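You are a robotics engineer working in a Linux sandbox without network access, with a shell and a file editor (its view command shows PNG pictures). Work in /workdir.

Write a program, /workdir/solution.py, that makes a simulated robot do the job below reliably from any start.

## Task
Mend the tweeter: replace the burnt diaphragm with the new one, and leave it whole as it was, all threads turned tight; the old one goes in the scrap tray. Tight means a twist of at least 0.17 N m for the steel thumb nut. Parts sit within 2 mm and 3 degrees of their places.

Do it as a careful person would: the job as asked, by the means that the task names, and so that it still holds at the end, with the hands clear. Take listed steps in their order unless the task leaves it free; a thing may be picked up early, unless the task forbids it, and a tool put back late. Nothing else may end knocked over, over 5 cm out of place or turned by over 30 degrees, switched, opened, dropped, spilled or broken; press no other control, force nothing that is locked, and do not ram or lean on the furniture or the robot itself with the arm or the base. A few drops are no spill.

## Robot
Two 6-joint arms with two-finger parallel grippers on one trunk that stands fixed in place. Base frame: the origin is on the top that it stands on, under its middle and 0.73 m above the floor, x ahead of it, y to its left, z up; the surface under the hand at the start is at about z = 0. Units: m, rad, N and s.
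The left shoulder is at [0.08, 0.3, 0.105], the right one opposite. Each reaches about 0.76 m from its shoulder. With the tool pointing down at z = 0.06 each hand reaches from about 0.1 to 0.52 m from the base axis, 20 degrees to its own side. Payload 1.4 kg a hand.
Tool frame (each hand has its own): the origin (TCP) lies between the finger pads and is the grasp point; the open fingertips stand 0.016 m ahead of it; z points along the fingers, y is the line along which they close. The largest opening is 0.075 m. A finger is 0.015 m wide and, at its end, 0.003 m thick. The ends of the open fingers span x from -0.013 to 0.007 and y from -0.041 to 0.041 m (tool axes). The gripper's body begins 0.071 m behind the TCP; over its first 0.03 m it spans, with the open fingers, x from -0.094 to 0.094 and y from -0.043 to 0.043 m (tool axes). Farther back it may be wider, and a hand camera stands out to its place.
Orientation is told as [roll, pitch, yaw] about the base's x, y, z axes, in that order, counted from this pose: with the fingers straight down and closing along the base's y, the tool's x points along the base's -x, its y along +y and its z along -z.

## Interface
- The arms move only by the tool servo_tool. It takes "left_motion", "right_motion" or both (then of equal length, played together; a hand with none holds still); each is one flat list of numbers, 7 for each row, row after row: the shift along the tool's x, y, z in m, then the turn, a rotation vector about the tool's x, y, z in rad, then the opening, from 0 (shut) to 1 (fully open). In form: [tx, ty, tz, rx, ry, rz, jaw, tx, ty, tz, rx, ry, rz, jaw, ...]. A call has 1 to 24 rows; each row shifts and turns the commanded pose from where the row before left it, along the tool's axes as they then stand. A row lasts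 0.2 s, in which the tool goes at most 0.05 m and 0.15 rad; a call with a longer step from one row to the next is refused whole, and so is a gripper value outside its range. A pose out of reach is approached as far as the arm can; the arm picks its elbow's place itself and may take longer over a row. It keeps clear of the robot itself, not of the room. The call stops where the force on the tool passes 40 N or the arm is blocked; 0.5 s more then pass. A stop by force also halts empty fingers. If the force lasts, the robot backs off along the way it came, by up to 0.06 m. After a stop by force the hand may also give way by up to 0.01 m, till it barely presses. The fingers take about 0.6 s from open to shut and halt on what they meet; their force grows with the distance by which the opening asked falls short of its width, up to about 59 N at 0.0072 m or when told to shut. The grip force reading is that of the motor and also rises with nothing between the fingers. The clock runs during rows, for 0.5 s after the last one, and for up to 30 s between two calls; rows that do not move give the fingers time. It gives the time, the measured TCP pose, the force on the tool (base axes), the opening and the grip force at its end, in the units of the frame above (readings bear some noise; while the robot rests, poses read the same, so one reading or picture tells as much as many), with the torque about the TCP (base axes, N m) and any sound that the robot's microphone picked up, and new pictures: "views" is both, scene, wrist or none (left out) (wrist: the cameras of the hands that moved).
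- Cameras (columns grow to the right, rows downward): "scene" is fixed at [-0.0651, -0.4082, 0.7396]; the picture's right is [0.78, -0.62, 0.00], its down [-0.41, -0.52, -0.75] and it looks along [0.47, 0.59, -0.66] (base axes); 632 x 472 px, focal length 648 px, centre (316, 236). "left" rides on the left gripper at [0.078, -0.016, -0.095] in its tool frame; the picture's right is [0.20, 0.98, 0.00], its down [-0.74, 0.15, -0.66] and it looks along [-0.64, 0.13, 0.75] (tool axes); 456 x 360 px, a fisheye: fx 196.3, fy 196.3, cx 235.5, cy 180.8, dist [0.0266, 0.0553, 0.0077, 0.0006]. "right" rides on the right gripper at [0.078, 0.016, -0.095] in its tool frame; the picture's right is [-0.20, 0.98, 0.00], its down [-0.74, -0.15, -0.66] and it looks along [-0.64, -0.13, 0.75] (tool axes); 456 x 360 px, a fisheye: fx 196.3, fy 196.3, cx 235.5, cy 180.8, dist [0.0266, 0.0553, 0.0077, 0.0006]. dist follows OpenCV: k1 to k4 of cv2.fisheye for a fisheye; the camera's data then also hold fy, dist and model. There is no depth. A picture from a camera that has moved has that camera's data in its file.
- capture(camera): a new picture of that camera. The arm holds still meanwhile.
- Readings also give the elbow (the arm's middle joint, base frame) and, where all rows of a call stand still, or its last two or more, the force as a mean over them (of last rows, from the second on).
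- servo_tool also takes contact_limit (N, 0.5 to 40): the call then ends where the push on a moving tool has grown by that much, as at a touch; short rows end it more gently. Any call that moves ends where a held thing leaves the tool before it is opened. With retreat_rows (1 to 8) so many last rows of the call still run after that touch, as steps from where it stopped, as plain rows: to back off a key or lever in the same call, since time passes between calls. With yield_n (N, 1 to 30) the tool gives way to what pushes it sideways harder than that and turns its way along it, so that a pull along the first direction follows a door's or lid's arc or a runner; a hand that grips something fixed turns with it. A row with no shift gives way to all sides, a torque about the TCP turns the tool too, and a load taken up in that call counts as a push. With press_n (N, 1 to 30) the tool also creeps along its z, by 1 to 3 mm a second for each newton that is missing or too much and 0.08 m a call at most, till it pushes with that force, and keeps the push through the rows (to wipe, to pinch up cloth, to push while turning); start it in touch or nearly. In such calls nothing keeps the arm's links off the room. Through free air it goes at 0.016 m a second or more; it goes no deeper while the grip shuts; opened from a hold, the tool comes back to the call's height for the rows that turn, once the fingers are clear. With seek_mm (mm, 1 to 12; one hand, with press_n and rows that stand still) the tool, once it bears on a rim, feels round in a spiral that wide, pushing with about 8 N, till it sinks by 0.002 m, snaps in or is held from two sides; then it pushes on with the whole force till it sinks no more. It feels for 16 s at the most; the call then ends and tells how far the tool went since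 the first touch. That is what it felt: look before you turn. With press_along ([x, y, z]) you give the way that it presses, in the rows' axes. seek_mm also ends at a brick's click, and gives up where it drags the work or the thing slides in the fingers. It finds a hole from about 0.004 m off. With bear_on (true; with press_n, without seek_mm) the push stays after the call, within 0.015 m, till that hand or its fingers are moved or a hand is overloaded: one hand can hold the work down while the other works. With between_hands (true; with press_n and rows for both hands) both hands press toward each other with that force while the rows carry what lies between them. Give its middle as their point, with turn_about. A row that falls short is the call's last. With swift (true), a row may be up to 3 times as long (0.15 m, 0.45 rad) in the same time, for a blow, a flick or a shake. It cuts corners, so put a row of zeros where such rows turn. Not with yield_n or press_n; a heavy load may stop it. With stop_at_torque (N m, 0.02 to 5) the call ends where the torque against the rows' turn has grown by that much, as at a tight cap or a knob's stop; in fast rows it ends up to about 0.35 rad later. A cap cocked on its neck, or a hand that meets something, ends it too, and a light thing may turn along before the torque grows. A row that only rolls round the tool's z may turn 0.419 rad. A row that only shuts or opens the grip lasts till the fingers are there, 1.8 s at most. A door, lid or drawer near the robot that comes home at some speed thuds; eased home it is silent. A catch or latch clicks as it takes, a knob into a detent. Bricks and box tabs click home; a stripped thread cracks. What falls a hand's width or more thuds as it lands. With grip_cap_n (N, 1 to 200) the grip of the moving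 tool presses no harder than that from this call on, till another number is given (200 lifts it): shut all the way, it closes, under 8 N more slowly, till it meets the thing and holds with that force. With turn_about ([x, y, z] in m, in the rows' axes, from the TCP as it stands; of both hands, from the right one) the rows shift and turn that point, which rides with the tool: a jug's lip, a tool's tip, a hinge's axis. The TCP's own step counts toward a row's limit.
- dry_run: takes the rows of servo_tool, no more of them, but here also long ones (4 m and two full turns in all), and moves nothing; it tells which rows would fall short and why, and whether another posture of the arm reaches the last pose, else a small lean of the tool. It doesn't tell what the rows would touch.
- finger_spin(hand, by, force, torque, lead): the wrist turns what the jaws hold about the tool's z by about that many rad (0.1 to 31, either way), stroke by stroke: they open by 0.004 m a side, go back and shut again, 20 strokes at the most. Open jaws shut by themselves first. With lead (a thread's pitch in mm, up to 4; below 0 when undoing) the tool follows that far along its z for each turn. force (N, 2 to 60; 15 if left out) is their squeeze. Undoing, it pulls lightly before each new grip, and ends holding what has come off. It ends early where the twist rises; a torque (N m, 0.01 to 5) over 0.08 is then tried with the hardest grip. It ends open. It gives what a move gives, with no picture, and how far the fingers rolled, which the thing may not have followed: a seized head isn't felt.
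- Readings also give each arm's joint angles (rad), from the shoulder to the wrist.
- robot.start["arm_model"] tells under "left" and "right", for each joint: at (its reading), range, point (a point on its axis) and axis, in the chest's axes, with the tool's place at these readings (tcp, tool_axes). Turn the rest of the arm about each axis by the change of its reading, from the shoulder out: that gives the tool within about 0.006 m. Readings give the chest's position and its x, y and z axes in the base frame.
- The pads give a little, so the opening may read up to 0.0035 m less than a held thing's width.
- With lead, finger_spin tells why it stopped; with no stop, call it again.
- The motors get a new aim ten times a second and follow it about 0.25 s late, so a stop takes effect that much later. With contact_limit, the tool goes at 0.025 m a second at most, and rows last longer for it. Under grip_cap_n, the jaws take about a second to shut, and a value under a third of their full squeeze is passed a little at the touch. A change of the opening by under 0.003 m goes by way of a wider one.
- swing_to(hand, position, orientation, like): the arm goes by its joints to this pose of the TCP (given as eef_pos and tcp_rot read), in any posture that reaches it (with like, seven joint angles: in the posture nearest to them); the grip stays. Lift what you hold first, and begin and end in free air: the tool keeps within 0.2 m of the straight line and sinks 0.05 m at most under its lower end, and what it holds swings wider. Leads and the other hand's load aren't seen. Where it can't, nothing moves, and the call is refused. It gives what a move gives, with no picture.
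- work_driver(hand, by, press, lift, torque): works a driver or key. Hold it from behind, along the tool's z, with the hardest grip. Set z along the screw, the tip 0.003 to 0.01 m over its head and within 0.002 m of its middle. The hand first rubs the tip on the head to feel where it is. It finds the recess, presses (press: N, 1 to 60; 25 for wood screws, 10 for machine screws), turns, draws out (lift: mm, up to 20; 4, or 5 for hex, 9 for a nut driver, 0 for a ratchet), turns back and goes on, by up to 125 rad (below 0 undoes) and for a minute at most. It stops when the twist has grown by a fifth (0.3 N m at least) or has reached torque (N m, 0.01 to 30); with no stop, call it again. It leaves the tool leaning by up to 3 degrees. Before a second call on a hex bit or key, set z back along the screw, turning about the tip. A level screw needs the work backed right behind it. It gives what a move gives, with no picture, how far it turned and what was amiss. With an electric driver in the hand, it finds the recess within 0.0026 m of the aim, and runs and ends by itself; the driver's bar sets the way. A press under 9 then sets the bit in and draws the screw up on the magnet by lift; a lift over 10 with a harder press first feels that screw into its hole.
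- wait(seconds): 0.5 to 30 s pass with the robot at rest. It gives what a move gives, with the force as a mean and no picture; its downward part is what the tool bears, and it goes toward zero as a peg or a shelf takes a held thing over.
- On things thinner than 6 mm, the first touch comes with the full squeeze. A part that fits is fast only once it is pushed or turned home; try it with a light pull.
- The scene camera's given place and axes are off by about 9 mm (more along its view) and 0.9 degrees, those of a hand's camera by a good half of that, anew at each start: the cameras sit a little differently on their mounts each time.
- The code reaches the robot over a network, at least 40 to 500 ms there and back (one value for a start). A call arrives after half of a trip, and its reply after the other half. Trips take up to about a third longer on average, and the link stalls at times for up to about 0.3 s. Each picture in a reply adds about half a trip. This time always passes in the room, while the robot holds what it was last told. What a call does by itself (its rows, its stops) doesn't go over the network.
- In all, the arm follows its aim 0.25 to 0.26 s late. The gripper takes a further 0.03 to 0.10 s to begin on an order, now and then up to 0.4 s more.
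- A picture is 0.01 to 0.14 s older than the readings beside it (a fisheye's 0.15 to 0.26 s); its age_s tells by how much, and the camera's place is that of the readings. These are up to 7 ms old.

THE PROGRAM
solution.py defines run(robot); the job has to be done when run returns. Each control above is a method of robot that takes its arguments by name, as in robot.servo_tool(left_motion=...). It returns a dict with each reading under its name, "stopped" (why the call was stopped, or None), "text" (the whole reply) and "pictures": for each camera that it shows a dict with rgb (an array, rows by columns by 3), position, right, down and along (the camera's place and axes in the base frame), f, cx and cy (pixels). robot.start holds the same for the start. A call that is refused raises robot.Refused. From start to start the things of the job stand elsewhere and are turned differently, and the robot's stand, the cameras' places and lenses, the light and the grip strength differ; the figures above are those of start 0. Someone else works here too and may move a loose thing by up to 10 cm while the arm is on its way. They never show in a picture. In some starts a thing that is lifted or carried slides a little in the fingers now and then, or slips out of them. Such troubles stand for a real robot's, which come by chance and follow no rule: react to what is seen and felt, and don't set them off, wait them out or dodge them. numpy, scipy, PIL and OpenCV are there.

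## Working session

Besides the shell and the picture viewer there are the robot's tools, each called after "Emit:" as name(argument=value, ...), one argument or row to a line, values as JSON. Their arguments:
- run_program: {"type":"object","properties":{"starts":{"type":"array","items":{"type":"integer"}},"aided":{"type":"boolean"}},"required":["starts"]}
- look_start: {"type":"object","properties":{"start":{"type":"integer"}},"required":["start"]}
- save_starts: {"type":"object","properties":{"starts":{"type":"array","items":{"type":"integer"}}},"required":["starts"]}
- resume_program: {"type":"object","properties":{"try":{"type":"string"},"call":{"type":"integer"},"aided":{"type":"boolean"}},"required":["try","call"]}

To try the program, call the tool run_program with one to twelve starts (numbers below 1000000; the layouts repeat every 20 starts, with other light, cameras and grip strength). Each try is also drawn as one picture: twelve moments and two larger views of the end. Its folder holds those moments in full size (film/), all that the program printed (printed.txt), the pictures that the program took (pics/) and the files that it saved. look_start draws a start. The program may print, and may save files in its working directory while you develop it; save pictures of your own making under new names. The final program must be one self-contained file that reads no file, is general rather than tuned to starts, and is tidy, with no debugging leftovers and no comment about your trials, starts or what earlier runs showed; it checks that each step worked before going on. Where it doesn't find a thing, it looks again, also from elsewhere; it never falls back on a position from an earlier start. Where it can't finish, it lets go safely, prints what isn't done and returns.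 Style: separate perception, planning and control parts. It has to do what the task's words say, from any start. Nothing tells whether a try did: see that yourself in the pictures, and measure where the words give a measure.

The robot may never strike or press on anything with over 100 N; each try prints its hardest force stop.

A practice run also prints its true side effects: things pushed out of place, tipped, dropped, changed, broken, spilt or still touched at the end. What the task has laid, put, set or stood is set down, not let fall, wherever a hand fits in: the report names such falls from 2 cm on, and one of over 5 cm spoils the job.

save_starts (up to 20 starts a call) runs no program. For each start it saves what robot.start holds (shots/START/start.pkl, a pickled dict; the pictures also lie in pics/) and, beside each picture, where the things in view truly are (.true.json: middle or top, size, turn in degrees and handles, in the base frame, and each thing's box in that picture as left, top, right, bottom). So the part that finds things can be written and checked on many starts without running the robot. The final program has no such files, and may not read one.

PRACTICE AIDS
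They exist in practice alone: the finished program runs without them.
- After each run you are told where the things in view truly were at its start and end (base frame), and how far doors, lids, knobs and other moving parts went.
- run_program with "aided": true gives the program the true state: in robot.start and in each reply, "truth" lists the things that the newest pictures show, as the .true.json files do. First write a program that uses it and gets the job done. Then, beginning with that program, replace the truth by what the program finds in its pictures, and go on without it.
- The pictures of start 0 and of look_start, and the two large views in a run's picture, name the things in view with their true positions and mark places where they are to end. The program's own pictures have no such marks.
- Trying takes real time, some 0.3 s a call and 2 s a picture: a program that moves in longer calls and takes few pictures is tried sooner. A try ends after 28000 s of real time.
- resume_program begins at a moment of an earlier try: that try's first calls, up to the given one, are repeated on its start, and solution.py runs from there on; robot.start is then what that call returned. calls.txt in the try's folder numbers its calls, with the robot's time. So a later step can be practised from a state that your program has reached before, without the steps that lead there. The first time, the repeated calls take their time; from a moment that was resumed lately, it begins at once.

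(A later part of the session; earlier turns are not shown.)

View /workdir/v/m.png

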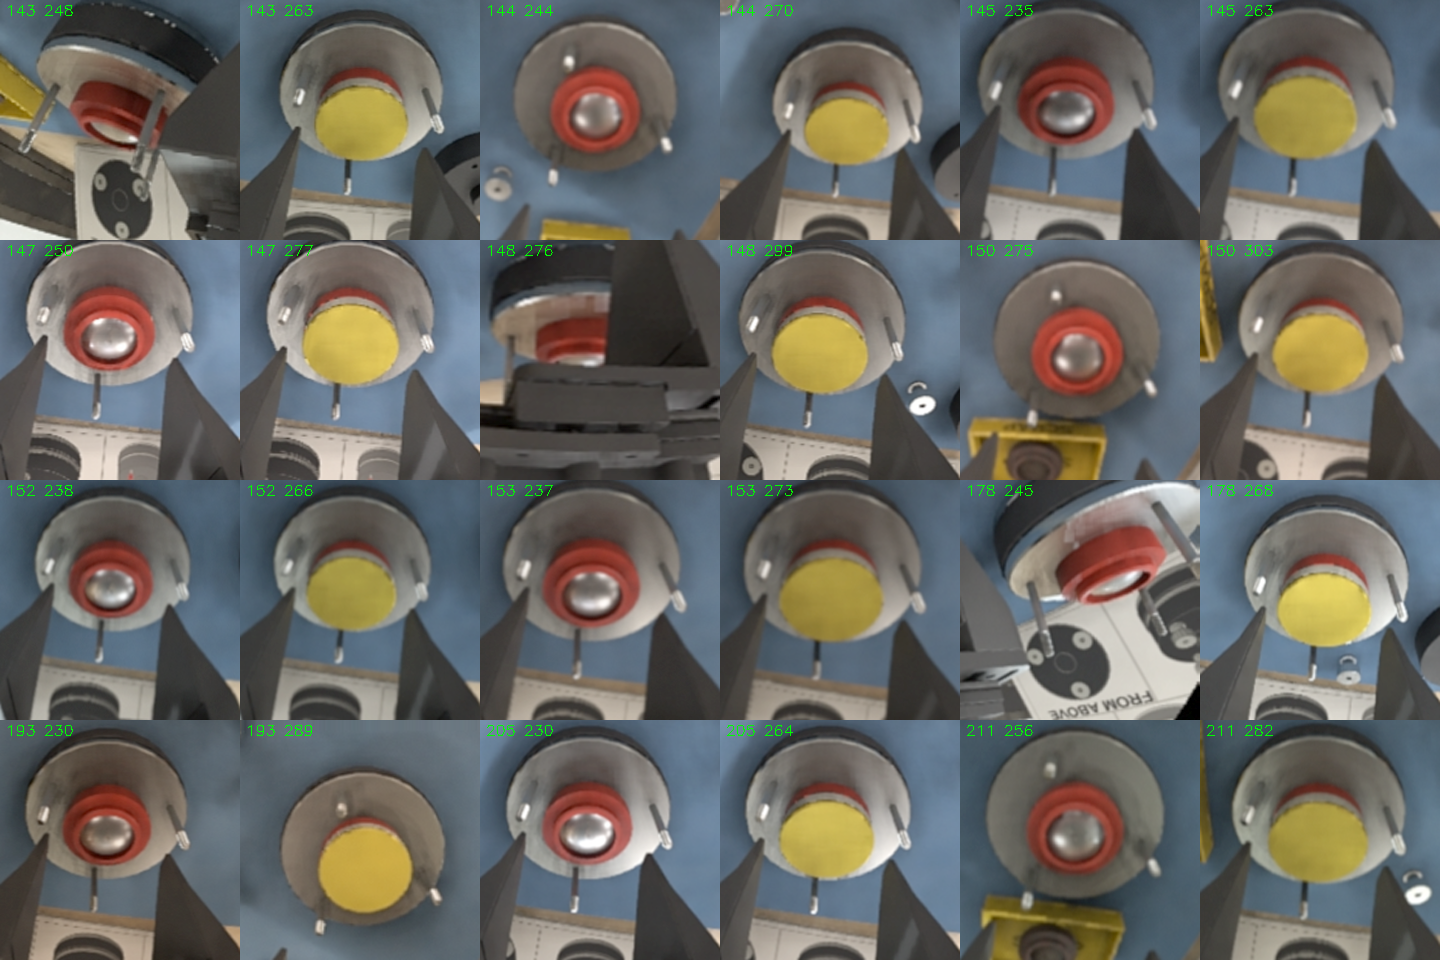

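```bash
cd /workdir; grep -n "#" solution.py | grep -v -- "-----"; echo; grep -n -i "print(\|truth\|debug\|trial\|pickle\|open(\|sleep" solution.py; echo; sed -n 1,129p src/e_control.py; grep -h "stroke" runs/025_start*/sum.txt | tail -12
```

```text
134:        # A stretched elbow spoils the force reading.
179:# What is known of the things: sizes in metres, each from its foot
391:# Perception
403:        # How many edge points bear the pose out, and how many were sought.
415:        # For each colour: an image for placing edges, and one that is near 1 on that colour.
1124:    # Seeking what is lost
1258:# Planning
1530:            # A disc stands on its edge best when it is turned a trifle short of the quarter.
1539:        # The farther back the next grip leans, the more the wrist needs the hand turned aside.
1588:        # What is lost may lie where it was left, or on top of anything else.
1671:# Control
1800:# The job
1823:    # Looking
1918:    # Taking and setting down
2040:                # On the stud's end the nut is at a known height, so a picture tells the rest.
2070:    # Turning the nuts
2145:    # The steps of the repair
2212:    # The order of the steps

2260:                print(f"{thing.kind.name}: {trouble}")
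2287:        print("The tweeter is mended.")
2289:        print(f"Given up: {trouble}. Not done: {'; '.join(job.undone()) or 'the whole repair'}.")
2293:        print(f"The hand could not be drawn clear: {trouble}.")



# ---------------------------------------------------------------------------------------------
# Control
# ---------------------------------------------------------------------------------------------

class Arm:
    """Moves the left arm. All poses are true ones; the calibration turns them into readings.

    `load` is the thing that it carries, `width` that of what the fingers hold or are about to.
    """

    def __init__(self, robot, calibration):
        self.robot, self.calibration, self.linkage = robot, calibration, calibration.linkage
        self.load, self.width = None, 0.0
        self.note(robot.start)
        self.command, self.asked = self.read, MAX_OPENING

    def note(self, reply):
        axes = Rotation.from_euler("xyz", reply["left_tcp_rot"]).as_matrix() @ UPSIDE_DOWN
        self.read = frame(reply["left_eef_pos"], axes)
        told = np.array(reply["left_joint angles"])[self.linkage.used]
        self.joints = self.linkage.solve(self.read, told)[0]
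        self.opening, self.grip_force = reply["left_opening"], reply["left_grip_force"]
        self.torque = reply["left_ft_torque"][2]
        self.refresh()

    def refresh(self):
        self.pose = self.calibration.tool(self.joints)

    @property
    def aim(self):
        """Where the tool would be if it followed its command exactly."""
        return self.calibration.tool(self.linkage.solve(self.command, self.joints)[0])

    def holds(self):
        """Whether the fingers are shut on something as wide as what they were to take."""
        return self.grip_force > 5 and abs(self.opening - self.width) < min(0.005, 0.8 * self.width)

    def play(self, steps, **options):
        """Plays steps of a pose, or None to stand still, and an opening. Tells why it stopped."""
        limit = 0.44 if options.get("swift") else 0.149
        joints, command, rows = self.joints, self.command, []
        for pose, opening in steps:
            goal = command
            if pose is not None:
                joints = self.calibration.joints(pose, joints)[0]
                if norm(gap(pose, self.calibration.tool(joints))[:3]) > 0.008:
                    raise Trouble("the way leads out of the arm's reach")
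                goal = self.linkage.chain(joints)[0]
            for following in between(command, goal, 0.049, limit):
                step, command = inverse(command) @ following, following
                rows.append(np.r_[step[:3, 3], turn_vector(step[:3, :3]), opening / MAX_OPENING])
        self.command, self.asked = command, steps[-1][1]
        for first in range(0, len(rows), 24):
            try:
                reply = self.robot.servo_tool(
                    left_motion=np.ravel(rows[first:first + 24]).tolist(), **options)
            except self.robot.Refused as refusal:
                self.command = self.read
                raise Trouble(f"the arm refused to move: {refusal}") from refusal
            self.note(reply)
            if reply["stopped"]:
                self.command = self.read
                return reply["stopped"]
            if "out of reach" in reply["text"]:
                self.command = self.read
                self.calibration.spare_wrist()
                return "out of reach"
        return None

    def move(self, *poses, pace=0.03, opening=None):
        """Takes the command through poses; a new opening is taken up after the first of them."""
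        steps, start, asked = [], self.aim, self.asked
        for pose in poses:
            steps += [(step, asked) for step in between(start, pose, pace, 0.14)]
            start, asked = pose, opening or asked
        stopped = self.play(steps + [(None, asked)])
        if self.load and not self.holds():
            raise Trouble("it slipped from the fingers")
        if stopped:
            raise Trouble("the arm was stopped on its way")

    def approach(self, target, pace=0.01):
        """Moves the command by what the tool lacks to the target, which makes up for its sag."""
        self.move(nudged(self.aim, gap(target, self.pose)), pace=pace)

    def descend(self, target, heights, way=UP):
        """Brings the tool to a pose in steps from one side, making up for most of what it is off.

        It never turns back on the way, so the joints' friction keeps its sense.
        """
        above = gap(self.pose, target)[:3] @ way
        for height in heights:
            off = 0.7 * gap(shifted(target, way * above), self.pose)
            back = max(off[:3] @ way - (above - height) / 2, 0)
            self.move(shifted(nudged(self.aim, off), way * (height - above - back)), pace=0.006)
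            above = height

    def settle(self, target, tolerance=0.001):
        """Brings the tool itself, not only its command, to the target, but does not force it."""
        for _ in range(3):
            error = gap(target, self.pose)
            if norm(error[:2]) < tolerance and abs(error[2]) < 0.0012 and norm(error[3:]) < 0.015:
                break
            if self.pose[2, 3] > self.aim[2, 3] + 0.007:
                break
            self.approach(target)

    def set_fingers(self, opening):
        self.play([(None, opening)] * 2)

    def squeeze(self, by):
        self.set_fingers(max(self.width - by, 0))

    def release(self):
        self.set_fingers(max(self.asked, loose_opening(self.width)))

    def lower(self):
        """Lowers the tool straight down till it touches something."""
        self.play([(shifted(self.aim, UP * (0.01 - self.aim[2, 3])), self.asked)], contact_limit=10)

    def picture(self):
        picture = self.robot.capture(camera="left")["pictures"]["left"]
        return View(picture, self.opening, self.calibration.mount())

    def stow_other_arm(self):
        """Draws the idle right hand back and aside."""
        self.robot.servo_tool(right_motion=[0.03, -0.012, -0.008, 0, 0, 0, 1] * 4)
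#302 stroke g41 T-0.1 stopped in row 23  e[-0.0 -0.1 -0.6] z76 yaw167
#304 stroke g44 T-0.14 stopped in row 3 ( e[-0.0 -0.1 -0.6] z76 yaw164
#355 stroke g45 T-0.02 stopped in row 23  e[-0.4 0.3 -0.6] z76 yaw164
#357 stroke g43 T-0.15 stopped in row 3 ( e[-0.4 0.3 -0.6] z76 yaw162
#396 stroke g43 T-0.01 stopped in row 22  e[0.4 -0.2 -0.6] z76 yaw106
#398 stroke g44 T-0.17 stopped in row 3 ( e[0.4 -0.2 -0.6] z76 yaw101
#335 stroke g58 T-0.07 stopped in row 17  e[-0.0 -0.1 -0.6] z76 yaw168
#337 stroke g59 T-0.14 stopped in row 3 ( e[-0.0 -0.1 -0.6] z76 yaw163
#402 stroke g56 T-0.13 stopped in row 23  e[-0.4 0.3 -0.6] z76 yaw-158
#404 stroke g59 T-0.1 stopped in row 3 ( e[-0.4 0.3 -0.6] z76 yaw-162
#445 stroke g59 T-0.07 stopped in row 21  e[-0.6 -0.2 -0.6] z76 yaw-144
#447 stroke g56 T-0.07 stopped in row 3 ( e[-0.6 -0.2 -0.6] z76 yaw-145
```

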